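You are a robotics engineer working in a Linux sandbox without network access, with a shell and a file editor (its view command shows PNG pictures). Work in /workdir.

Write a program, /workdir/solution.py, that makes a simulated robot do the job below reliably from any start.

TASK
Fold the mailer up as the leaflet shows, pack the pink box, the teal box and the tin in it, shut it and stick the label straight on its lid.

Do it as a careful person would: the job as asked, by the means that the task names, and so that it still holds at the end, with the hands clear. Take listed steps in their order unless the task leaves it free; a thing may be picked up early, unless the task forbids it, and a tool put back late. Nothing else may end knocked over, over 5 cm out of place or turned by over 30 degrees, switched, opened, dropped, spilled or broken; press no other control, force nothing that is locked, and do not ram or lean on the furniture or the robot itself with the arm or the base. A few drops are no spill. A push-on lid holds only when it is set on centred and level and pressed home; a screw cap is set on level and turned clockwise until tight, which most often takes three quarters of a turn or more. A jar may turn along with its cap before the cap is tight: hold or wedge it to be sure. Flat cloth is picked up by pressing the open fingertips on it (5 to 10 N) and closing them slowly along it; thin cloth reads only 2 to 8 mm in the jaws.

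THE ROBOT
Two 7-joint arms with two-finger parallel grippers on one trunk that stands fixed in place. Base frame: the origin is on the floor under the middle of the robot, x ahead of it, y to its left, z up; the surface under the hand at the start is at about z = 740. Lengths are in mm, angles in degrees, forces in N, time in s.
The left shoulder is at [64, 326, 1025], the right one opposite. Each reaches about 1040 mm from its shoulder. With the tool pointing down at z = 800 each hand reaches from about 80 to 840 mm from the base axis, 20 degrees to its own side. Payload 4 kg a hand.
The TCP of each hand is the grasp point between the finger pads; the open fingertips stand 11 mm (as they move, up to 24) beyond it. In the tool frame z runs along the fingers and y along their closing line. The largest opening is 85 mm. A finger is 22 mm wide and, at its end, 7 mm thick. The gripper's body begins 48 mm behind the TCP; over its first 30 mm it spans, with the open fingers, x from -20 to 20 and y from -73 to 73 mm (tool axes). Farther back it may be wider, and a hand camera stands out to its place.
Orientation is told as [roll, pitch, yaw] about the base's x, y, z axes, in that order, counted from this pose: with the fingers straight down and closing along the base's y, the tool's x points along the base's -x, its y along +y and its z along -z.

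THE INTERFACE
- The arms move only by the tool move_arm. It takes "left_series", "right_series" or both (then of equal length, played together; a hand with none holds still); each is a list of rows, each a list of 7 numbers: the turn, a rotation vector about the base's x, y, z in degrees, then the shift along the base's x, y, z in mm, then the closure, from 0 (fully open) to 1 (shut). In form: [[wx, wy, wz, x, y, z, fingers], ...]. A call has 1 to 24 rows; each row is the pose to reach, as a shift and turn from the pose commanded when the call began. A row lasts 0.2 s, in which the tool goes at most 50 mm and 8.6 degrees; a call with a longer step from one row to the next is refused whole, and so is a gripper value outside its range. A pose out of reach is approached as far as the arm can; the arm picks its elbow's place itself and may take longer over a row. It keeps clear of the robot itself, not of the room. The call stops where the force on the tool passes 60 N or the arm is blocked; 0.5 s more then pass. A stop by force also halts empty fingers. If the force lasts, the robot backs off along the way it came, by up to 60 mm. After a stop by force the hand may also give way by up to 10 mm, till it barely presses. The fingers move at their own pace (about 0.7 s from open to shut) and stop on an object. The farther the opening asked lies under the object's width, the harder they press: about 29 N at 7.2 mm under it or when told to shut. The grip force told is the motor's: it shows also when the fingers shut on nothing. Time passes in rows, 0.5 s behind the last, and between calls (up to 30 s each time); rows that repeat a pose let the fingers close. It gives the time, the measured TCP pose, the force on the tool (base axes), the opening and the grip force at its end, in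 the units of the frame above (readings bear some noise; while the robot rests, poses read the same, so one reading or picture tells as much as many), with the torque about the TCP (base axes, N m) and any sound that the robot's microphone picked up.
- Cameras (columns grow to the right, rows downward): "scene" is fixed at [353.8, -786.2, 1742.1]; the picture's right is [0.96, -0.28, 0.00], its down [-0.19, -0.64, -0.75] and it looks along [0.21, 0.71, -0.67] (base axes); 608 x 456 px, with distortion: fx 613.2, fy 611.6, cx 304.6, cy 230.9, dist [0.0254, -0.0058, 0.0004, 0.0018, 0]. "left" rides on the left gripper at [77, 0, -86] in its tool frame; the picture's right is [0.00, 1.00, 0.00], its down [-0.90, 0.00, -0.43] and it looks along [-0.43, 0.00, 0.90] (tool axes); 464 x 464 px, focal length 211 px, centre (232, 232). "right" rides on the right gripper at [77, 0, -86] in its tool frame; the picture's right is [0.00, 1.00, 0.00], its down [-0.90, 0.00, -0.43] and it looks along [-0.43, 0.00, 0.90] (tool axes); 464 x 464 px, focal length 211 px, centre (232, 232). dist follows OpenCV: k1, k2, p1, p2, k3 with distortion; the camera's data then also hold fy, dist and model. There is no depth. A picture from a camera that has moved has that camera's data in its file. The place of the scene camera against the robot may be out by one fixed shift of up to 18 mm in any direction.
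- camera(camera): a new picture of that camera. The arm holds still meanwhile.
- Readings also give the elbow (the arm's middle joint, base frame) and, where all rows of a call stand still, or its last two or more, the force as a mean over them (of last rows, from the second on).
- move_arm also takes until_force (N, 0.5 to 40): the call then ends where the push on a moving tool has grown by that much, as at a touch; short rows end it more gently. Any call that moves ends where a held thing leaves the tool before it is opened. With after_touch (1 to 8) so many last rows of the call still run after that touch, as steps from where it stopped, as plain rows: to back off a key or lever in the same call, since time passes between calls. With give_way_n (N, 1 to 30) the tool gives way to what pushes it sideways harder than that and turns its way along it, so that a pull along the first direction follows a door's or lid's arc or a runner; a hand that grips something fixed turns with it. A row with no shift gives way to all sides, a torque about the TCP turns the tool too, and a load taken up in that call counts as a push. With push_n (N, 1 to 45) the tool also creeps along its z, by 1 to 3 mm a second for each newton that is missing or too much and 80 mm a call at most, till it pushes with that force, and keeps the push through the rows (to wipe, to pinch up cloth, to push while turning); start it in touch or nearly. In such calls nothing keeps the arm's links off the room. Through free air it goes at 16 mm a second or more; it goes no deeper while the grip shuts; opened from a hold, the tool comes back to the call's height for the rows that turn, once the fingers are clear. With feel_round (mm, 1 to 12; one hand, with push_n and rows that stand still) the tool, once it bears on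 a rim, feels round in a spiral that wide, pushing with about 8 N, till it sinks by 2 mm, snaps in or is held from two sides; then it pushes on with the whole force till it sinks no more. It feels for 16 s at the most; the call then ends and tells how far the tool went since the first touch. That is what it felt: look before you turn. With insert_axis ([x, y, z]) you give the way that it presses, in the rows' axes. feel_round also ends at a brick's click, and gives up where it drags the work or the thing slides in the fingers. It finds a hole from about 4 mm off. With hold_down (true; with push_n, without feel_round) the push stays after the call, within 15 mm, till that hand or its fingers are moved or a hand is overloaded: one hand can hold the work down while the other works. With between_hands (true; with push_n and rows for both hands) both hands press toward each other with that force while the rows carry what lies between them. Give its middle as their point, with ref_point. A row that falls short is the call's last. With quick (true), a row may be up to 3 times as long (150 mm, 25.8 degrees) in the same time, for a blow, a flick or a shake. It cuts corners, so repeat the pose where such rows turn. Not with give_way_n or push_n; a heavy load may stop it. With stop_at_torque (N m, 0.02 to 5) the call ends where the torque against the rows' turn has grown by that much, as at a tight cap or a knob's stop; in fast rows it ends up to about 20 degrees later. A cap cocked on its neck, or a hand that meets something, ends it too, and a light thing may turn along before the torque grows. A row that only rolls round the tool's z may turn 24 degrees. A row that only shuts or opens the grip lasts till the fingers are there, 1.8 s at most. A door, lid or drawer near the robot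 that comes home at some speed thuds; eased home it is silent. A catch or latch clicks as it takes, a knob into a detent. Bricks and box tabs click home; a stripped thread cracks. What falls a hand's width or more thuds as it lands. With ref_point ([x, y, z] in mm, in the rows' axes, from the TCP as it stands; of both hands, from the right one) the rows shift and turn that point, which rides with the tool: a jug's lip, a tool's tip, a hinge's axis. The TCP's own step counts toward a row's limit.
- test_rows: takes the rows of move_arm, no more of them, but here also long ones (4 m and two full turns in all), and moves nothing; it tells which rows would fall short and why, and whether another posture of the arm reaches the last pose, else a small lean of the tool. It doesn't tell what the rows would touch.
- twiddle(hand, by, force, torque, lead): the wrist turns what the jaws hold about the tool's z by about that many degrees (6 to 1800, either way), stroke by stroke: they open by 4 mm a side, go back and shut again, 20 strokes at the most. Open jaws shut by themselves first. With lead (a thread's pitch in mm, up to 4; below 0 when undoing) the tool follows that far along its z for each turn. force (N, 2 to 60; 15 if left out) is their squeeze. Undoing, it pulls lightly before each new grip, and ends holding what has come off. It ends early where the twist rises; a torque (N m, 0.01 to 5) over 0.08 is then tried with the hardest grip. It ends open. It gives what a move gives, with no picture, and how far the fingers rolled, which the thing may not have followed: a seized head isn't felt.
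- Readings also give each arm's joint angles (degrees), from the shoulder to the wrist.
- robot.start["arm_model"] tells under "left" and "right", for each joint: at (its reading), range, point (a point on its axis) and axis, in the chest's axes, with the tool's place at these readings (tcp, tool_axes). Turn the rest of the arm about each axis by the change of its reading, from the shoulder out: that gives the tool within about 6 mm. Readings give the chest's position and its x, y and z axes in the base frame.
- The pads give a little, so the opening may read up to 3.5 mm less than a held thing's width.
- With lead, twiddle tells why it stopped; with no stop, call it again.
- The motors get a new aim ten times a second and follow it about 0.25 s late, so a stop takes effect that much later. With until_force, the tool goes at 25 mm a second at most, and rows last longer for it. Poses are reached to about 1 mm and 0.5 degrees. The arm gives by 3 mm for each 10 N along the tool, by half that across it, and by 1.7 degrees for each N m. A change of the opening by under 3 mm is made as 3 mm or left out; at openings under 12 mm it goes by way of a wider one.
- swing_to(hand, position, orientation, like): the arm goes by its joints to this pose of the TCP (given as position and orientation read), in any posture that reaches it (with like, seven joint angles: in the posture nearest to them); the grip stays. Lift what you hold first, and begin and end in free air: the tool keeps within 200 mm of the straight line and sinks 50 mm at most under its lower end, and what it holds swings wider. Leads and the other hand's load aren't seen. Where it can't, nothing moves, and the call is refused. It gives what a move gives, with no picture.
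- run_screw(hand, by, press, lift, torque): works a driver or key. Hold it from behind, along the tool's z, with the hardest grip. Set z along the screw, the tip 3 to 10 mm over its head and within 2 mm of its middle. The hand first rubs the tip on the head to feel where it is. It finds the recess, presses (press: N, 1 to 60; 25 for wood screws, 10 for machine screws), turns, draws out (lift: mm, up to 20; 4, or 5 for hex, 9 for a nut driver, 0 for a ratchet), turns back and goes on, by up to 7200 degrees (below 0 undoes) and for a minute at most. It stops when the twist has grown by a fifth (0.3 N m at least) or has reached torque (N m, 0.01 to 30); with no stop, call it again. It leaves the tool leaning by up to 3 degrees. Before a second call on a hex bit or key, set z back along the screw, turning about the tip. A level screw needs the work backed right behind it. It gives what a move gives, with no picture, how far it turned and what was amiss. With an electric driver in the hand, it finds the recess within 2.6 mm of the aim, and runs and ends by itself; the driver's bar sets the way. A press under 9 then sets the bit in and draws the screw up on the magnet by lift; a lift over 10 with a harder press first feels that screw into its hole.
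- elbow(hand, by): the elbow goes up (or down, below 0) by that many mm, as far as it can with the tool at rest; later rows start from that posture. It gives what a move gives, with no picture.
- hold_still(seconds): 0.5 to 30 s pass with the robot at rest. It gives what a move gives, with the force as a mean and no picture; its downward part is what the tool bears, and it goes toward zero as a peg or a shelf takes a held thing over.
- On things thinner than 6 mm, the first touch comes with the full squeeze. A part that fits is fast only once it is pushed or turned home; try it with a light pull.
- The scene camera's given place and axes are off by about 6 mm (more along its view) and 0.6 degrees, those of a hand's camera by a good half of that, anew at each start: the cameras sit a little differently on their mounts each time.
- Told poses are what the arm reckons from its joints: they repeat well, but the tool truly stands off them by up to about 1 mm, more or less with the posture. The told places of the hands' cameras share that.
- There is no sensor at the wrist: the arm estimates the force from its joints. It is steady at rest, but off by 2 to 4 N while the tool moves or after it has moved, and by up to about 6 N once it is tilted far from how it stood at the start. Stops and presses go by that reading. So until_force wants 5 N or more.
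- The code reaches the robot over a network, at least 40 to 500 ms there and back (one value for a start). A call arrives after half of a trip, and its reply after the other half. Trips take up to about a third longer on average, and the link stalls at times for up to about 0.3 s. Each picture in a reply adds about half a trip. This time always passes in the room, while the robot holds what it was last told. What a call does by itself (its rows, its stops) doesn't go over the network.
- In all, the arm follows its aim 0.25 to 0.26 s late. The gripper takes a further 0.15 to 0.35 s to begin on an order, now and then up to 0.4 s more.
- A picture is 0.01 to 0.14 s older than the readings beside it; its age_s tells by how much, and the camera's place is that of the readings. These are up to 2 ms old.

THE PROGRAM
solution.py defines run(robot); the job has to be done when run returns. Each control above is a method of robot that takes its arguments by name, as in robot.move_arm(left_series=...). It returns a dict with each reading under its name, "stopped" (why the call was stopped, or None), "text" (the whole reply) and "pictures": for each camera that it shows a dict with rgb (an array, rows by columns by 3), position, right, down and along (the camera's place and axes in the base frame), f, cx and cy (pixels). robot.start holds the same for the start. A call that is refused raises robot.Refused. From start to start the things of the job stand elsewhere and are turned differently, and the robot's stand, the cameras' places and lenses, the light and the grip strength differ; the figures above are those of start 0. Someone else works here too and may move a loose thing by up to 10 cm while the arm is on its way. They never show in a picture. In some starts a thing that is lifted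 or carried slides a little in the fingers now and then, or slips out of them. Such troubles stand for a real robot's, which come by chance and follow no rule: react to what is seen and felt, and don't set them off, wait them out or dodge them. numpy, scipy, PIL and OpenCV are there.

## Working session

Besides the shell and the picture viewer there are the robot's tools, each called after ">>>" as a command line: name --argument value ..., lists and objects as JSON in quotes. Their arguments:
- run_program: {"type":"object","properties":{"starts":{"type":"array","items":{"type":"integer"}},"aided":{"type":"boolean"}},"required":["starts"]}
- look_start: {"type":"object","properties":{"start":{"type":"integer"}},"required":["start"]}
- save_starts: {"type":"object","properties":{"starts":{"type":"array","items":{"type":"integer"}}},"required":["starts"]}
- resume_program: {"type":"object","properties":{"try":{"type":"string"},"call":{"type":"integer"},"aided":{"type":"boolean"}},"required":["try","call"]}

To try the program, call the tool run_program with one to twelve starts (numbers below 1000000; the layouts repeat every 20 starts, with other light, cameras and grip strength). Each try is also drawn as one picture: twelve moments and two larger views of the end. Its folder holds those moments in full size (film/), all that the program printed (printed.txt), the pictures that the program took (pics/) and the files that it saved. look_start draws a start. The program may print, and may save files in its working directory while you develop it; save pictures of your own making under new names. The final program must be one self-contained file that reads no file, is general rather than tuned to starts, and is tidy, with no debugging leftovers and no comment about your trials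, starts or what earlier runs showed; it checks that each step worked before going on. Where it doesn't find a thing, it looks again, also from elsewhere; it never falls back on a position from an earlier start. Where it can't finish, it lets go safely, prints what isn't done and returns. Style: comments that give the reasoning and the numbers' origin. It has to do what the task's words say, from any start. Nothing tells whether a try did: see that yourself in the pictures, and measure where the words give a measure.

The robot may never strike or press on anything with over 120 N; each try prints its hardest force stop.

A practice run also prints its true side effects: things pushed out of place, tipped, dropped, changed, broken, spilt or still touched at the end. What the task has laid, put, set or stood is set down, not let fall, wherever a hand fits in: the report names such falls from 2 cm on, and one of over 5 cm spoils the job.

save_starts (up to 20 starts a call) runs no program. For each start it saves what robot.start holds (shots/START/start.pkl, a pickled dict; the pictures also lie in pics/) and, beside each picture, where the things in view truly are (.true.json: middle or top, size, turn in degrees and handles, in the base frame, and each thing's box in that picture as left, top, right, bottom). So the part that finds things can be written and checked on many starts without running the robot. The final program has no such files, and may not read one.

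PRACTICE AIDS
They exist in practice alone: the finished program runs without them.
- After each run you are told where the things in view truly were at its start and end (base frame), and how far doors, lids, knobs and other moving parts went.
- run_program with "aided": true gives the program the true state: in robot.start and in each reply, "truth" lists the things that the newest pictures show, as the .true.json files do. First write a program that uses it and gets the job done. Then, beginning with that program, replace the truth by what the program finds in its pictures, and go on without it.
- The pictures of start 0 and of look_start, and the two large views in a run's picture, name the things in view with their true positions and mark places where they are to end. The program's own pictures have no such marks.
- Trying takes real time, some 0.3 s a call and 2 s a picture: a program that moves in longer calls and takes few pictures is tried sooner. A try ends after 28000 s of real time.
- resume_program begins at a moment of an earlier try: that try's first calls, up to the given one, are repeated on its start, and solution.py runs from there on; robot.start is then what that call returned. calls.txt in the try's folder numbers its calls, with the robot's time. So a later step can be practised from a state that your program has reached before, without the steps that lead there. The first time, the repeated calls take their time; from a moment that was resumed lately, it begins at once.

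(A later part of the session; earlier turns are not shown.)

```bash
cd /workdir && cat src/g_label.py src/h_job.py
```

```text
# ------------------------------------------------------------------------ the label
#
# Its frame has x along the lines of print and y toward the feeder. The 20 mm in front of
# the feeder's bar are free to take and bend easily.

FEEDER_TOP = 75.5
LID_TOP = 53
LABEL_PLACE = (19, 1.5, 0)  # the leaflet shows it right of the lid's middle


class LabelGrip(namedtuple('LabelGrip', 'skew camera')):
    """A pinch at the label's left front corner, from where it peels with some 5 N.

    Pulled at its middle it holds with over 20 N, which would tip the feeder.
    """

    def at(self, frame, height, pitch, gap=0, pulled=0, off=0, ahead=0):
        bend = spin(-X * pitch)
        R = bend @ spin(-Z * self.skew) @ tool(Y, self.camera * X)
        return frame.tip(vec(-31, -10 + ahead, height) + bend @ vec(0, -12 - pulled, off), R, gap)

    def peeling(self, feeder):
        def at(*values, **options):
            return self.at(feeder, FEEDER_TOP, *values, **options)

        return [at(25, 24, off=-2), at(25), *sweep(at, 25, 68, step=5), at(68, pulled=12), at(68, pulled=75)]

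    def laying(self, place):
        """The far edge, 40 mm from the bend, touches first and stays put while the rest comes down."""
        def at(z):
            return self.at(place, LID_TOP + z, 30, ahead=40 - np.sqrt(40 ** 2 - min(z, 20) ** 2))

        return [self.at(place, LID_TOP + 100, 68), at(50), at(24), *sweep(at, 24, 5, step=4)]


def choose_label_grip(rig, feeder, place):
    best = (4, None, None)
    for side, skew, camera in [*product([LEFT], (30, 15, 40), (-1, 1)),
                               *product([RIGHT], (15, 0, -15, 30), (1, -1))]:
        hand, grip = rig.hands[side], LabelGrip(skew, camera)
        room = hand.best_room(grip.peeling(feeder) + grip.laying(place), 190)
        best = max(best, (room, hand, grip), key=lambda choice: choice[0])
        if room >= ROOM:
            break
    if best[1] is None:
        raise Trouble('the label cannot be reached')
    return best[1:]


def peel_label(hand, grip, feeder):
    around, shut, *bend, free, up = grip.peeling(feeder)
    hand.go(around, step=8)
    hand.go(*[shut] * 5)
    hand.go(*bend)
    hand.go(free, step=1.5)
    hand.go(up, step=20)


def label_in_hand(view, place):
    """Where to aim so that the label, as it sits in the fingers over the lid, lands on `place`."""
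    tilted = place.shifted(0, 40 - np.sqrt(40 ** 2 - 20 ** 2), LID_TOP + 50).hinged(vec(0, -10, 0), -X * 30)

    def offset(state):
        return Frame((state['x'], state['y'], 0), spin(Z * state['yaw']))

    shape = LABEL._replace(solids=lambda state: [tilted.at(offset(state).at(SHEET))])
    state = search(shape, [view], {'x': 0, 'y': 0, 'yaw': 0},
                   [(name, range(-15, 16, 3)) for name in ('x', 'y', 'yaw') * 2])
    state, quality = fit(shape, [view], state, POSE_DOUBT)
    if quality < 0.4:
        raise Trouble('the label is not in the fingers')
    return Frame(place.at(offset(state).local(np.zeros(3))), place.R @ offset(state).R.T)


def lay_label(hand, grip, place, shown):
    """Lay it on the lid; the other hand holds it there while the finger under it slides out."""
    presser = hand.rig.hands[-hand.side]

    def pressing(z):
        return shown.tip((22, 16, LID_TOP + 2 + z), leaning(presser.side, 30, -5, presser.side * X))

    presser.reach([pressing(70), pressing(-6)], 190)
    hand.go(*grip.laying(place)[1:], step=5)
    presser.go(pressing(10))
    presser.go(*[pressing(-6)] * 4, step=4)
    loose = grip.at(place, LID_TOP + 5, 30, 10, off=5)
    hand.go(*[loose] * 5, loose.backed(40), step=3)
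    hand.go(loose.backed(40).raised(60))
    presser.go(pressing(90))


def press_label(hand, place):
    """Dab it all over, the edge that was held last; rubbing would drag the box along."""
    def at(x, y, z):
        return place.tip((x, y, LID_TOP + z), leaning(hand.side, 0, 0))

    dabs = [at(x * way, y, z) for y, way in ((20, 1), (0, -1), (-20, 1))
            for x in (-28, -9.5, 9.5, 28) for z in (14, 2, -6, -6, 14)]
    hand.reach(dabs[::5], 130)
    hand.go(*dabs, dabs[-1].raised(70))


# -------------------------------------------------------------------------- the job

BOTH = (LEFT, RIGHT)
OVERVIEWS = ((600, 260, 10), (470, 200, 0), (620, 380, 25), (620, 140, 25))   # x, sideways, lean


class Job:
    def __init__(self, robot):
        self.rig = Rig(robot)
        self.hands = self.rig.hands
        self.state = None       # the mailer's place and the angles of its creases
        self.items, self.label, self.table = {}, None, None
        self.first_place = self.place = None
        self.packed = []

    @property
    def box(self):
        return frame_of(self.state)

    # Looking

    def pictures(self, sides, pose_of):
        self.rig.send(sides, pose_of)
        return [self.hands[side].picture() for side in sides]

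    def overviews(self, views=()):
        """More and more pictures of the whole table, from one place after another."""
        for x, y, lean in OVERVIEWS:
            views = [*views, *self.pictures(BOTH, lambda hand: Pose(
                vec(x, -hand.side * y, TABLE + 340), spin(-Y * lean) @ upright(0), 85))]
            yield views

    def survey(self):
        """Find everything, and fit the cameras' mounts to the blank seen from all round."""
        views = [View(self.rig.robot.start['pictures'][hand.name], hand) for hand in self.hands.values()]
        self.rig.together(lambda side: [self.hands[side].aim.above(330)])
        for hand in self.hands.values():
            hand.swing(hand.station(upright(0)), HOME)
        for views in self.overviews(views):
            self.state, quality = fit(MAILER, views, Map.blank(views), POSE_DOUBT)
            if quality > 0.4:
                break
        else:
            raise Trouble('the flat mailer is not to be seen')
        x, y, _ = self.box.at(HUB)
        spot = Frame.on_table(min(x, 620), y, SQUARE)
        # Turning tells a shift of the camera from one of the blank; height tells it from a tilt.
        views += self.pictures(BOTH, lambda hand: Pose(spot.at((hand.side * 130, -50, 150)), upright(0), 85))
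        views += self.pictures(BOTH, lambda hand: viewpoint(spot, hand.side, -hand.side * 90))
        views += self.pictures(BOTH, lambda hand: Pose(spot.at((hand.side * 130, 40, 150)), upright(180), 85))
        self.state, quality = fit(MAILER, views, self.state, POSE_DOUBT, list(self.hands.values()))
        if quality < 0.6:
            raise Trouble('the pictures of the mailer do not agree')
        self.label = self.find_label(views)
        self.items = {name: self.find_item(name, views) for name in ITEMS}
        self.table = Map(views, mailer_solids(self.state) + self.item_solids())

    def find(self, what, shape, z, views, plausible=lambda state, views: True):
        for views in chain([views], self.overviews()):
            for state in sightings(shape, views, z):
                if plausible(state, views):
                    return state
        raise Trouble(f'the {what} is not to be seen')

    def find_item(self, name, views):
        return self.find(name, SHAPES[name], 0, views)

    def find_label(self, views):
        def on_feeder(state, views):
            top = frame_of(state).at([(x, y, FEEDER_TOP) for x in (-40, 0, 40) for y in (50, 90)])
            return max(view.sample(np.uint8(view.masks['feeder']), view.project(top)).mean()
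                       for view in views) > 0.8

        return self.find('label', LABEL, FEEDER_TOP, views, on_feeder)

    def item_solids(self, but=None):
        return [SHAPES[name].solids(item)[0] for name, item in self.items.items() if name != but]

    def look(self, sides=BOTH, expect=()):
        """Fit the mailer anew. The creases in `expect` have just been worked and may stand anywhere."""
        expect = dict(expect)
        creases = [(name, np.arange(min(0, angle - 10), 111, 10)) for name, angle in expect.items()]
        doubt = {**POSE_DOUBT, **{name: 15 if name in expect else 2 for name in PANELS}}
        guess = {**self.state, **expect}
        spot = Frame.on_table(min(guess['x'], 620), guess['y'], SQUARE)
        for turn in (0, 60, -120):
            views = self.pictures(sides, lambda hand: viewpoint(
                spot, hand.side, lean_and_heading(hand.aim.R)[1] + turn))
            for span in (16, 120):      # near where it was; failing that, wherever it was moved
                places = [(name, guess[name] + np.linspace(-span, span, 17) * scale)
                          for name, scale in (('x', 1), ('y', 1), ('yaw', 0.5))]
                state = search(MAILER, views, guess, (places + creases) * (1 if span == 16 else 3))
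                state, quality = fit(MAILER, views, state, doubt)
                if quality > 0.6:
                    self.state = state
                    return views
        raise Trouble('the mailer is not to be seen')

    # Doing and checking

    def attempt(self, what, act, sides=BOTH):
        """Run an action; if it goes wrong, the hands at work let go and back out."""
        try:
            act()
            return True
        except Trouble as trouble:
            print(f'While trying to {what}: {trouble}')
            for side in sides:
                self.hands[side].withdraw()
            return False

    def fold(self, what, act, least, expect, sides=BOTH):
        """Do it until the creases stand at their `least` angles; `expect` is how they usually rest."""
        for _ in range(3):
            went_well = self.attempt(what, act, sides)
            self.look(sides, expect if went_well else {name: self.state[name] for name in expect})
            if all(self.state[name] >= angle for name, angle in least.items()):
                return
        raise Trouble(f'could not {what}')

    def park(self, *sides):
        self.rig.send(sides, Hand.parking)

    def lies_at(self, goal, near):
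        return (np.linalg.norm(self.box.origin - goal.origin) < near
                and abs(wrap(self.state['yaw'] - SQUARE)) < near / 2)

    # Making room

    def handle_item(self, name, leans, offset, way_of):
        """Look at the thing from close by, take it, and set it down at the end of its way."""
        hand = self.hands[LEFT]
        others = [item for other, item in self.items.items() if other != name]
        for _ in range(4):
            item = self.items[name]
            for lean, frame in product(leans, grip_frames(self.table, name, item, others)):
                grip = item_grip(frame, lean, offset)
                poses = [grip.opened(66).backed(120), grip, *way_of(frame, lean)]
                if hand.best_room(poses) > 6:
                    break
            else:
                raise Trouble(f'the {name} is out of reach')
            hand.reach(poses)
            now = self.items[name] = self.find_item(name, [hand.picture()])
            turned = 0 if name == 'tin' else wrap(now['yaw'] - item['yaw'], 90)
            if np.hypot(now['x'] - item['x'], now['y'] - item['y']) < 12 and abs(turned) < 12:
                frame = Frame(frame_of(now).origin + Z * now['z'], spin(Z * turned) @ frame.R)
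                return carry_item(hand, name, item_grip(frame, lean, offset), way_of(frame, lean))
        raise Trouble(f'the {name} does not stay put')

    def clear(self, solids):
        """Move the things that lie on these solids' ground, or too far out to be packed from there."""
        taken = Map.paint(solids, 45)

        def in_the_way(name):
            item = self.items[name]
            return Map.holds(taken, item) or np.hypot(item['x'] - 60, item['y'] - 330) > 760

        for _ in range(3 * len(ITEMS)):
            name = next(filter(in_the_way, ITEMS), None)
            if name is None:
                return
            spot = free_spot(self.table, Map.paint(solids, 55) | Map.paint(self.item_solids(name), 68),
                             self.items[name])

            def way(frame, lean):
                there = Frame(spot, frame.R)
                return [item_grip(frame, lean, 0, SKIM), item_grip(there, lean, 0, SKIM),
                        item_grip(there, lean, 0, -1)]

            self.park(RIGHT)
            self.attempt(f'move the {name} aside', lambda: self.handle_item(name, (12, 25, 38), 0, way), [LEFT])
            self.items[name] = self.find_item(name, [self.hands[LEFT].picture()])
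        raise Trouble('could not clear a place for the mailer')

    def bring_to(self, goal, walls):
        """Drag the mailer there by an ear of one of these walls, which still lie flat."""
        for _ in range(6):
            if self.lies_at(goal, 10):
                return
            frames = route(self.table, self.state, goal)
            own = [self.box.local(solid) for solid in mailer_solids(self.state)]
            self.clear([frame.at(solid) for frame in frames for solid in own]
                       + [frame.at(zone) for frame in (goal, self.place) for zone in LOW_ZONES])
            self.park(*BOTH)
            hand, ear, count = choose_ear(self.rig, self.table, self.state, self.items, walls, frames)
            name = ('ear', ear.side, ear.wall)
            if self.attempt('drag the mailer',
                            lambda: drag_by_ear(hand, ear, self.state[name] < 30, frames[:count])):
                end = frames[count - 1]
                self.state.update(x=end.origin[0], y=end.origin[1], yaw=spin_of(end.R)[2])
            self.look(expect={name: 45 if ear.side == LEFT else 13})
        raise Trouble('could not bring the mailer to its place')

    def lay_out(self):
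        """The back wall is worked from behind, so the mailer lies nearer for that than for the rest."""
        edge, standing = self.table.edge, {**self.state, 'back': 90}
        self.place = work_place(self.table, standing, self.items,
                                np.arange(max(545, edge + 55), max(585, edge + 60), 10), (565, 30))
        nearest = max(470, edge + 35)
        self.first_place = work_place(self.table, self.state, self.items,
                                      np.arange(nearest, max(541, nearest + 1), 10), (520, self.place.origin[1]))
        self.clear([frame.at(zone) for frame in (self.first_place, self.place) for zone in LOW_ZONES])
        self.bring_to(self.first_place, (BACK, FRONT))

    def keep_in_place(self):
        if not self.lies_at(self.place, 20):
            frames = route(self.table, self.state, self.place)
            if self.attempt('put the box back', lambda: drag_by_wall(self.rig, self.box, frames)):
                self.state.update(x=self.place.origin[0], y=self.place.origin[1], yaw=SQUARE)
            self.look()

    # Folding

    def raise_wall(self, wall):
        name = 'back' if wall == BACK else 'front'
        left, right = ('ear', LEFT, wall), ('ear', RIGHT, wall)
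        self.fold(f'bend the {name} wall up',
                  lambda: bend_wall(self.rig, self.box, wall, self.state[left] < 30),
                  {name: 45}, {name: 67, left: 13})
        self.fold(f'crease the {name} wall', lambda: crease_wall(self.rig, self.box, wall, self.state[name]),
                  {name: 80}, {name: 89, left: -39, right: -39})

    def raise_back_wall(self):
        self.raise_wall(BACK)

    def raise_front_wall(self):
        self.bring_to(self.place, (FRONT,))
        self.raise_wall(FRONT)

    def close_side(self, side):
        rig, holder = self.rig, self.hands[-side]
        ears = [('ear', side, wall) for wall in (BACK, FRONT)]
        outer, top, inner = (('outer', side), ('top', side), ('inner', side))
        self.keep_in_place()
        for _ in range(3):
            held = self.box
            if self.attempt('hold the front wall', lambda: take_front_wall(rig, held, holder.side)):
                break
            self.look()
        else:
            raise Trouble('could not hold the front wall')
        self.fold('fold the ears in', lambda: fold_ears(rig, self.box, side),
                  dict.fromkeys(ears, 55), dict.fromkeys(ears, 83), [side])
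        self.fold('lift the side flap', lambda: scoop_side(rig, self.box, side, held),
                  {outer: 18}, {outer: 33}, [side])
        self.fold('roll the side wall', lambda: roll_side(rig, self.box, side, self.state[top] + self.state[inner] > 40),
                  {outer: 80, top: 60, inner: 60}, dict.fromkeys((outer, top, inner), 90), [side])
        leave_front_wall(holder, held)
        self.state.update(dict.fromkeys(ears, 90))
        self.look()

    def close_sides(self):
        for side in BOTH:
            self.close_side(side)

    def pack(self):
        self.keep_in_place()
        self.park(RIGHT)
        for name, (x, y, offset) in SLOTS.items():
            def way(frame, lean):
                beside, slot = self.box.shifted(-215, -10, 0), self.box.shifted(x, y, 3)
                return [item_grip(frame, lean, offset, z) for frame, z
                        in ((frame, SKIM), (beside, SKIM), (beside, 61), (slot, 58), (slot, -1))]

            for _ in range(4):
                self.attempt(f'pack the {name}', lambda: self.handle_item(name, (12,), offset, way), [LEFT])
                views = self.look([LEFT])
                if self.inside(name, views):
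                    del self.items[name]
                    break
                self.items[name] = self.find_item(name, views)
            else:
                raise Trouble(f'could not pack the {name}')

    def inside(self, name, views):
        """Whether half of the thing's top or more shows between the walls."""
        spots = self.box.at([(x, y, 25) for x in range(-84, 85, 3) for y in range(-48, 49, 3)])
        return max(view.sample(np.uint8(view.masks[name]), view.project(spots)).sum()
                   for view in views) * 3 ** 2 > 750

    def shut(self):
        rig, wings = self.rig, [('wing', side) for side in BOTH]
        self.keep_in_place()
        self.look()
        self.fold('bend the wings in', lambda: bend_wings(rig, self.box),
                  dict.fromkeys(wings, 45), dict.fromkeys(wings, 67))
        self.fold('crease the wings', lambda: crease_wings(rig, self.box),
                  dict.fromkeys(wings, 82), dict.fromkeys(wings, 97))
        holder, held = hold_side_wall(rig, self.box), self.box
        self.fold('bend the tuck flap', lambda: bend_tuck(rig, self.box), {'tuck': 30}, {'tuck': 46}, [RIGHT])
        self.fold('shut the lid', lambda: shut_lid(rig, self.box), {'lid': 83},
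                  {'lid': 90, 'tuck': 90}, [RIGHT])
        holder.go(on_side_wall(held, LEFT, 5), on_side_wall(held, LEFT, 120))
        self.state.update(dict.fromkeys(wings, 90))
        self.look(expect={'lid': 90})
        if self.state['lid'] < 83:
            raise Trouble('the lid has come open again')

    # Labelling

    def label_place(self):
        return self.box.shifted(*LABEL_PLACE)

    def move_label(self):
        close = frame_of(self.label).tip((0, -30, 180), leaning(RIGHT, 0, 15), 85)
        self.label = self.find_label(self.pictures([RIGHT], lambda hand: close))
        feeder, place = frame_of(self.label), self.label_place()
        self.park(*BOTH)
        hand, grip = choose_label_grip(self.rig, feeder, place)
        hand.reach(grip.peeling(feeder) + grip.laying(place), 190, back=40)
        peel_label(hand, grip, feeder)
        hand.go(*grip.laying(place)[:2])
        view, = self.pictures([-hand.side], lambda other: viewpoint(self.box, other.side, -other.side * 90))
        lay_label(hand, grip, label_in_hand(view, place), place)

    def label_on_lid(self):
        place = self.label_place()
        return next((state for state in sightings(LABEL, self.look(), LID_TOP - 1)
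                     if np.linalg.norm(frame_of(state).origin - place.origin) < 50), None)

    def stick_label(self):
        for _ in range(3):
            self.attempt('move the label', self.move_label)
            label = self.label_on_lid()
            if label:
                break
        else:
            raise Trouble('could not get the label onto the lid')
        self.park(LEFT)
        press_label(self.hands[RIGHT], Frame.on_table(label['x'], label['y'], label['yaw']))
        label = self.label_on_lid()
        if not label or abs(wrap(label['yaw'] - self.state['yaw'], 180)) > 6:
            raise Trouble('the label does not lie straight on the lid')


def run(robot):
    job = Job(robot)
    steps = [('find the things', job.survey), ('lay the blank out', job.lay_out),
             ('raise the back wall', job.raise_back_wall), ('raise the front wall', job.raise_front_wall),
             ('close the sides', job.close_sides), ('pack the things', job.pack),
             ('shut the lid', job.shut), ('stick the label on', job.stick_label)]
    try:
        while steps:
            steps[0][1]()
            del steps[0]
        print('The mailer is folded, packed, shut and labelled.')
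    except Trouble as trouble:
        print(f'Stopped: {trouble}. Not done: {", ".join(what for what, _ in steps)}.')
        for hand in job.hands.values():
            hand.withdraw()
    with suppress(Trouble):
        job.park(*BOTH)
```

```bash
cd /workdir && cat src/c_sight.py
```

```text
# --------------------------------------------------------------------------- seeing
#
# A colour is (ln R/G, ln B/G) less that of the table in the same picture, which takes
# out shadows and each camera's cast. The values are medians over the things' faces.

MAT = vec(-0.16, -0.18)     # the table's own colour, to within 0.05
COLOURS = {'table': (0, 0), 'card': (0.31, -0.12), 'grey': (0.16, 0.16),
           'pink box': (0.50, 0.18), 'teal box': (-0.55, 0.14), 'tin': (0.26, -0.66)}
ITEMS = ('pink box', 'teal box', 'tin')
ZOOM = 2                    # pictures are enlarged so that outlines fall between pixels


class View:
    """A hand camera's picture, sorted into colours, and its geometry."""

    def __init__(self, picture, hand):
        self.hand, self.position = hand, np.array(picture['position'], float)
        self.axes = np.array([picture[axis] for axis in ('right', 'down', 'along')], float)
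        self.f = picture['f'] * ZOOM
        self.centre = vec(picture['cx'], picture['cy']) * ZOOM - 0.5
        rgb = cv2.resize(np.float32(picture['rgb']), None, fx=ZOOM, fy=ZOOM)
        rgb = cv2.GaussianBlur(rgb, (0, 0), 1.0) + 1
        self.size = rgb.shape[:2]
        lit, colour = rgb.max(axis=2) > 35, np.log(rgb[..., ::2] / rgb[..., 1:2])
        table, level = MAT, 130.0
        for radius in (0.16, 0.1, 0.07):
            near = lit & (np.linalg.norm(colour - table, axis=2) < radius)
            if near.sum() > 10000:
                table, level = np.median(colour[near], axis=0), np.median(rgb[..., 1][near])
        offs = np.array([np.linalg.norm(colour - np.float32(table + c), axis=2)
                         for c in COLOURS.values()])
        nearest = cv2.medianBlur(np.uint8(np.where(lit & (offs.min(axis=0) < 0.3),
                                                   offs.argmin(axis=0), 255)), 3)
        masks = self.masks = {name: nearest == i for i, name in enumerate(COLOURS)}
        # Against the table's brightness the floor has under 0.5, card 1.3, the tin 1.6, the label 1.85.
        light, colour = rgb[..., 1] / level, colour - np.float32(table)
        masks['around'] = masks['table'] | masks['teal box']    # the blue floor is in here too
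        masks['teal box'] &= light > 0.55
        glare = masks['card'] & (light > 1.45) & (colour[..., 1] < -0.21)
        masks['tin'] |= glare
        masks['card'] &= ~glare
        masks['ground'] = masks['table'] | masks['card']
        # Glass tints the table by 0.09.
        tint = np.linalg.norm(cv2.GaussianBlur(colour, (0, 0), 2), axis=2)
        masks['bare'] = (tint < 0.06) & (light > 0.4)
        white = np.uint8(masks['grey'] & (light > 1.1))
        outlines = cv2.findContours(white, cv2.RETR_EXTERNAL, cv2.CHAIN_APPROX_SIMPLE)[0]
        masks['label'] = cv2.drawContours(white, outlines, -1, 1, cv2.FILLED) > 0   # print and all
        masks['not label'] = ~masks['label']
        masks['feeder'] = masks['grey'] & (light < 1)
        self.distances = {}

    def camera(self, mount=None):
        mount = self.hand.mount if mount is None else mount
        return self.position + mount[:3] @ self.axes, spin(mount[3:]) @ self.axes

    def project(self, points, mount=None):
        position, axes = self.camera(mount)
        local = (points - position) @ axes.T
        return local[..., :2] / np.maximum(local[..., 2:], 1) * self.f + self.centre

    def on_level(self, pixels, height):
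        """Where the pixels' rays come down to that height over the table."""
        position, axes = self.camera()
        rays = (np.asarray(pixels, float) - self.centre) / self.f @ axes[:2] + axes[2]
        return position + rays * (TABLE + height - position[2]) / np.minimum(rays[..., 2:], -1e-3)

    def sample(self, image, pixels, beyond=0):
        """The image at these pixels, interpolated."""
        return map_coordinates(image, pixels.T[::-1], np.float32, order=1, cval=beyond).T

    def distance(self, colour):
        """For every pixel, how far it is to the nearest one of that colour."""
        if colour not in self.distances:
            self.distances[colour] = np.minimum(99, cv2.distanceTransform(
                np.uint8(~self.masks[colour]), cv2.DIST_L2, cv2.DIST_MASK_PRECISE))
        return self.distances[colour]

    def draw(self, solids, shrink=1):
        """The silhouette of convex solids."""
        canvas = np.zeros([n // shrink for n in self.size], np.uint8)
        for solid in solids:
            pixels = np.clip(self.project(solid) / shrink, -4000, 4000)
            cv2.fillConvexPoly(canvas, cv2.convexHull(np.int32(pixels * 16)), 1, shift=4)
        return canvas

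    def outline(self, solids):
        """Points along the silhouette, each as two corners' numbers and a share between them."""
        marks, first = [], 0
        for solid in solids:
            pixels = np.clip(self.project(solid), -4000, 4000)
            hull = cv2.convexHull(np.float32(pixels), returnPoints=False).ravel()
            for a, b in zip(hull, np.roll(hull, -1)):
                edge = pixels[b] - pixels[a]
                length = max(np.linalg.norm(edge), 1e-6)
                n = int(min(length / 5, 60))
                marks += [(first + a, first + b, t,
                           *(pixels[a] + t * edge + vec(edge[1], -edge[0]) * 4 / length))
                          for t in (np.arange(n) + 0.5) / max(n, 1)]
            first += len(solid)
        marks = np.array(marks).reshape(-1, 5)
        marks = marks[self.sample(self.draw(solids), marks[:, 3:], beyond=1) == 0]
        return marks[:, 0].astype(int), marks[:, 1].astype(int), marks[:, 2:3]


def prism(outline, low, high):
    return np.array([(x, y, z) for z in (low, high) for x, y in outline], float)


def mirrored(*points):
    return [(sign * x, y) for x, y in points for sign in (1, -1)]


def mailer_panels():
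    """Each panel's parent, a point on its crease, its way out from it, and its corners when flat."""
    panels = {'front': (None, (0, -49.5), -Y, mirrored((90, -49.5), (90, -97.5))),
              'back': (None, (0, 49.5), Y, mirrored((90, 49.5), (90, 98.6))),
              'lid': ('back', (0, 98.6), Y, mirrored((82, 98.6), (82, 194.1))),
              'tuck': ('lid', (0, 194.1), Y,
                       mirrored((77, 194.1), (76, 220), (71.5, 228.6), (63.7, 234.4), (55, 236)))}
    ear = ((90, 52), (130, 52), (134, 56), (134, 80.5), (109, 94.4), (90, 96))
    wing = ((82, 101.5), (92, 104.7), (102.7, 113.3), (112, 125.5), (121, 142.5), (120.5, 173.3),
            (82, 187))
    for side in (LEFT, RIGHT):
        def flap(parent, *corners):
            return parent, (side * corners[0][0], 0), side * X, [(side * x, y) for x, y in corners]

        def strip(parent, x0, y0, x1, y1):
            return flap(parent, (x0, y0), (x0, -y0), (x1, y1), (x1, -y1))

        panels['ear', side, FRONT] = flap('front', *[(x, -y) for x, y in ear])
        panels['ear', side, BACK] = flap('back', *ear)
        panels['wing', side] = flap('lid', *wing)
        panels['outer', side] = strip(None, 93.4, 51, 142.4, 51)
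        panels['top', side] = strip(('outer', side), 142.4, 47, 149.3, 46)
        panels['inner', side] = strip(('top', side), 149.3, 46, 195, 43)
    return {name: (parent, vec(*pivot, 1.5), np.cross(outward, Z), prism(corners, 0, 3))
            for name, (parent, pivot, outward, corners) in panels.items()}


PANELS = mailer_panels()
FLOOR = prism(mirrored((93.4, -49.5), (93.4, 49.5)), 0, 3)


def frame_of(state):
    return Frame.on_table(state['x'], state['y'], state['yaw'])


def mailer_solids(state):
    frames = {None: frame_of(state)}
    solids = [frames[None].at(FLOOR)]
    for name, (parent, pivot, axis, corners) in PANELS.items():
        frames[name] = frames[parent].hinged(pivot, axis * state[name])
        solids.append(frames[name].at(corners))
    return solids


def rigid(corners):
    return lambda state: [frame_of(state).at(corners) + Z * state['z']]


# `halo` is how far blur spreads the colour past the true edge, in pixels.
Shape = namedtuple('Shape', 'solids colour background halo')
CUBOID = prism(mirrored((21, -21), (21, 21)), 0, 24)
DRUM = prism([(22 * cos(a), 22 * sin(a)) for a in range(0, 360, 20)], 0, 21)
SHEET = prism(mirrored((38, -30), (38, 30)), 0, 0.1)
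MAILER = Shape(mailer_solids, 'card', 'around', 1.7)
LABEL = Shape(rigid(SHEET), 'label', 'not label', 0)
SHAPES = {name: Shape(rigid(DRUM if name == 'tin' else CUBOID), name, 'ground', 0) for name in ITEMS}
POSE_DOUBT = {'x': 20, 'y': 20, 'yaw': 10}


def search(shape, views, state, choices, loyalty=0.4):
    """Try the listed values, one name after the other, for the silhouette that covers the most
    of the thing's colour and the least background. Where the pictures don't tell, the state stays."""
    votes = [(view.masks[shape.colour].astype(np.float32) - view.masks[shape.background])[::4, ::4]
             for view in views]

    def score(trial):
        solids = shape.solids(trial)
        return sum((view.draw(solids, 4) * vote).sum() for view, vote in zip(views, votes))

    for name, values in choices:
        trials = [{**state, name: value} for value in (state[name], *values)]
        state = max(trials, key=lambda trial: score(trial) - loyalty * abs(trial[name] - state[name]))
    return state


def fit(shape, views, state, doubt, calibrate=()):
    """Gauss-Newton fit of the silhouette to the colour's edges, heeding far edges less and less.

    `doubt` tells which values may change, and by about how much. The cameras of the hands in
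    `calibrate` are fitted along. Returns the state, and the share of its outline in plain
    sight that lies on an edge.
    """
    n = len(doubt)
    prior = np.r_[[state[name] for name in doubt], np.zeros(6 * len(calibrate))]
    spread = np.r_[list(doubt.values()), [3.5, 3.5, 3.5, 0.35, 0.35, 0.35] * len(calibrate)]
    steps = np.minimum(spread / 10, 0.3)

    def pixels(values, marks):
        corners = np.vstack(shape.solids({**state, **dict(zip(doubt, values))}))
        mounts = dict(zip(calibrate, values[n:].reshape(-1, 6)))
        return [view.project(corners[a] * (1 - t) + corners[b] * t, mounts.get(view.hand))
                for view, (a, b, t) in zip(views, marks)]

    def distances(places):
        return [np.concatenate([view.sample(view.distance(colour), uv, beyond=99)
                                for view, uv in zip(views, places)])
                for colour in (shape.colour, shape.background)]

    values = prior.copy()
    for reach in (24, 24, 16, 12, 8, 6, 4, 4, 4):   # pixels
        solids = shape.solids({**state, **dict(zip(doubt, values))})
        marks = [view.outline(solids) for view in views]
        inside, outside = distances(pixels(values, marks))
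        slopes = np.array([np.subtract(*distances(pixels(values + step, marks))) - (inside - outside)
                           for step in np.diag(steps)]).T / steps
        # Neighbouring points err alike, so each counts as if it were good to 6 pixels only.
        weights = np.maximum(0, 1 - ((inside + outside) / (1.5 * reach)) ** 2) ** 2 / 6 ** 2
        normal = slopes.T * weights @ slopes + np.diag(spread ** -2)
        values -= np.linalg.solve(normal, slopes.T * weights @ (inside - outside + shape.halo)
                                  + (values - prior) / spread ** 2)
        for hand, mount in zip(calibrate, values[n:].reshape(-1, 6)):
            hand.mount = mount.copy()
    plain = np.minimum(inside, outside) < 2
    return ({**state, **dict(zip(doubt, values))},
            (inside + outside < 4)[plain].sum() / (plain.sum() + 5))


def sightings(shape, views, z):
    """States in which a rigid thing, `z` over the table, may be: the likeliest first."""
    found = []
    for view in views:
        _, _, stats, middles = cv2.connectedComponentsWithStats(np.uint8(view.masks[shape.colour]))
        height = shape.solids({'x': 0, 'y': 0, 'yaw': 0, 'z': z})[0][:, 2].mean() - TABLE
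        for area, middle in zip(stats[1:, cv2.CC_STAT_AREA], middles[1:]):
            x, y, _ = view.on_level(middle, height)
            if area < 150 or not Map.covers(x, y):
                continue
            state = {'x': x, 'y': y, 'yaw': SQUARE, 'z': z}
            if not 0.5 < area / max(1, view.draw(shape.solids(state)).sum()) < 1.7:
                continue
            if not any(np.hypot(x - other['x'], y - other['y']) < 15 for other, _ in found):
                state = search(shape, views, state, [('yaw', SQUARE + np.arange(-80, 90, 10))], 0)
                found.append(fit(shape, views, state, POSE_DOUBT))
    return [state for state, quality in sorted(found, key=lambda f: -f[1]) if quality > 0.45]


class Map:
    """The table from above, in cells of 5 mm: its front edge, and how far it is to any obstacle."""
    XS, YS = np.arange(150, 1100, 5.0), np.arange(-650, 650, 5.0)
    CELLS = np.stack(np.meshgrid(XS, YS, [TABLE], indexing='ij'), axis=-1).reshape(-1, 3)

    @classmethod
    def covers(cls, x, y):
        return cls.XS[0] < x < cls.XS[-1] and cls.YS[0] < y < cls.YS[-1]

    @classmethod
    def seen(cls, views, colour):
        """In how many views each cell has that colour."""
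        return sum(view.sample(np.uint8(view.masks[colour]), view.project(cls.CELLS))
                   for view in views).reshape(len(cls.XS), -1)

    @classmethod
    def index(cls, points):
        return (np.asarray(points)[..., :2] - (cls.XS[0], cls.YS[0])) / 5

    @classmethod
    def paint(cls, solids, margin=0):
        canvas = np.zeros((len(cls.XS), len(cls.YS)), np.uint8)
        for solid in solids:
            cv2.fillConvexPoly(canvas, cv2.convexHull(np.int32(cls.index(solid)[:, ::-1] * 16)), 1, shift=4)
        return cv2.distanceTransform(1 - canvas, cv2.DIST_L2, 5) * 5 <= margin

    @classmethod
    def holds(cls, painted, state):
        i, j = np.int32(cls.index((state['x'], state['y'])))
        return painted[i, j]

    @classmethod
    def blank(cls, views):
        """Roughly where the flat blank lies: its shape is tried everywhere, at every 5 degrees."""
        votes = np.float32(np.sign(cls.seen(views, 'card') - cls.seen(views, 'table')))
        best = (-np.inf, None)
        for yaw in range(0, 360, 5):
            state = {'x': cls.XS[55], 'y': cls.YS[55], 'yaw': yaw, **dict.fromkeys(PANELS, 0.0)}
            scores = cv2.filter2D(votes, -1, np.float32(cls.paint(mailer_solids(state))[:111, :111]),
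                                  borderType=cv2.BORDER_CONSTANT)
            i, j = np.unravel_index(scores.argmax(), scores.shape)
            best = max(best, (scores[i, j], {**state, 'x': cls.XS[i], 'y': cls.YS[j]}), key=lambda b: b[0])
        return best[1]

    def __init__(self, views, movable):
        """Free is what any view shows bare, and what the `movable` solids stand on or hide."""
        bare = self.seen(views, 'bare') > np.maximum(0.5, 0.5 * self.seen(views, 'table'))
        bare = cv2.morphologyEx(np.uint8(bare), cv2.MORPH_OPEN, np.ones((3, 3)))
        _, parts, stats, _ = cv2.connectedComponentsWithStats(bare | self.paint(movable, 22))
        top = parts == 1 + stats[1:, cv2.CC_STAT_AREA].argmax()
        fronts = (top & bare).argmax(axis=0)[(top & bare).sum(axis=0) > 20]
        self.edge = self.XS[int(np.percentile(fronts, 25))] - 12    # less the metal trim
        free = top | (self.XS < self.edge + 25)[:, None]
        free = np.uint8(cv2.morphologyEx(np.uint8(free), cv2.MORPH_CLOSE, np.ones((3, 3))))
        self.field = 5 * (cv2.distanceTransform(free, cv2.DIST_L2, 5)
                          - cv2.distanceTransform(1 - free, cv2.DIST_L2, 5))

    def clearance(self, points):
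        return map_coordinates(self.field, np.moveaxis(self.index(points), -1, 0), order=1, mode='nearest')
```

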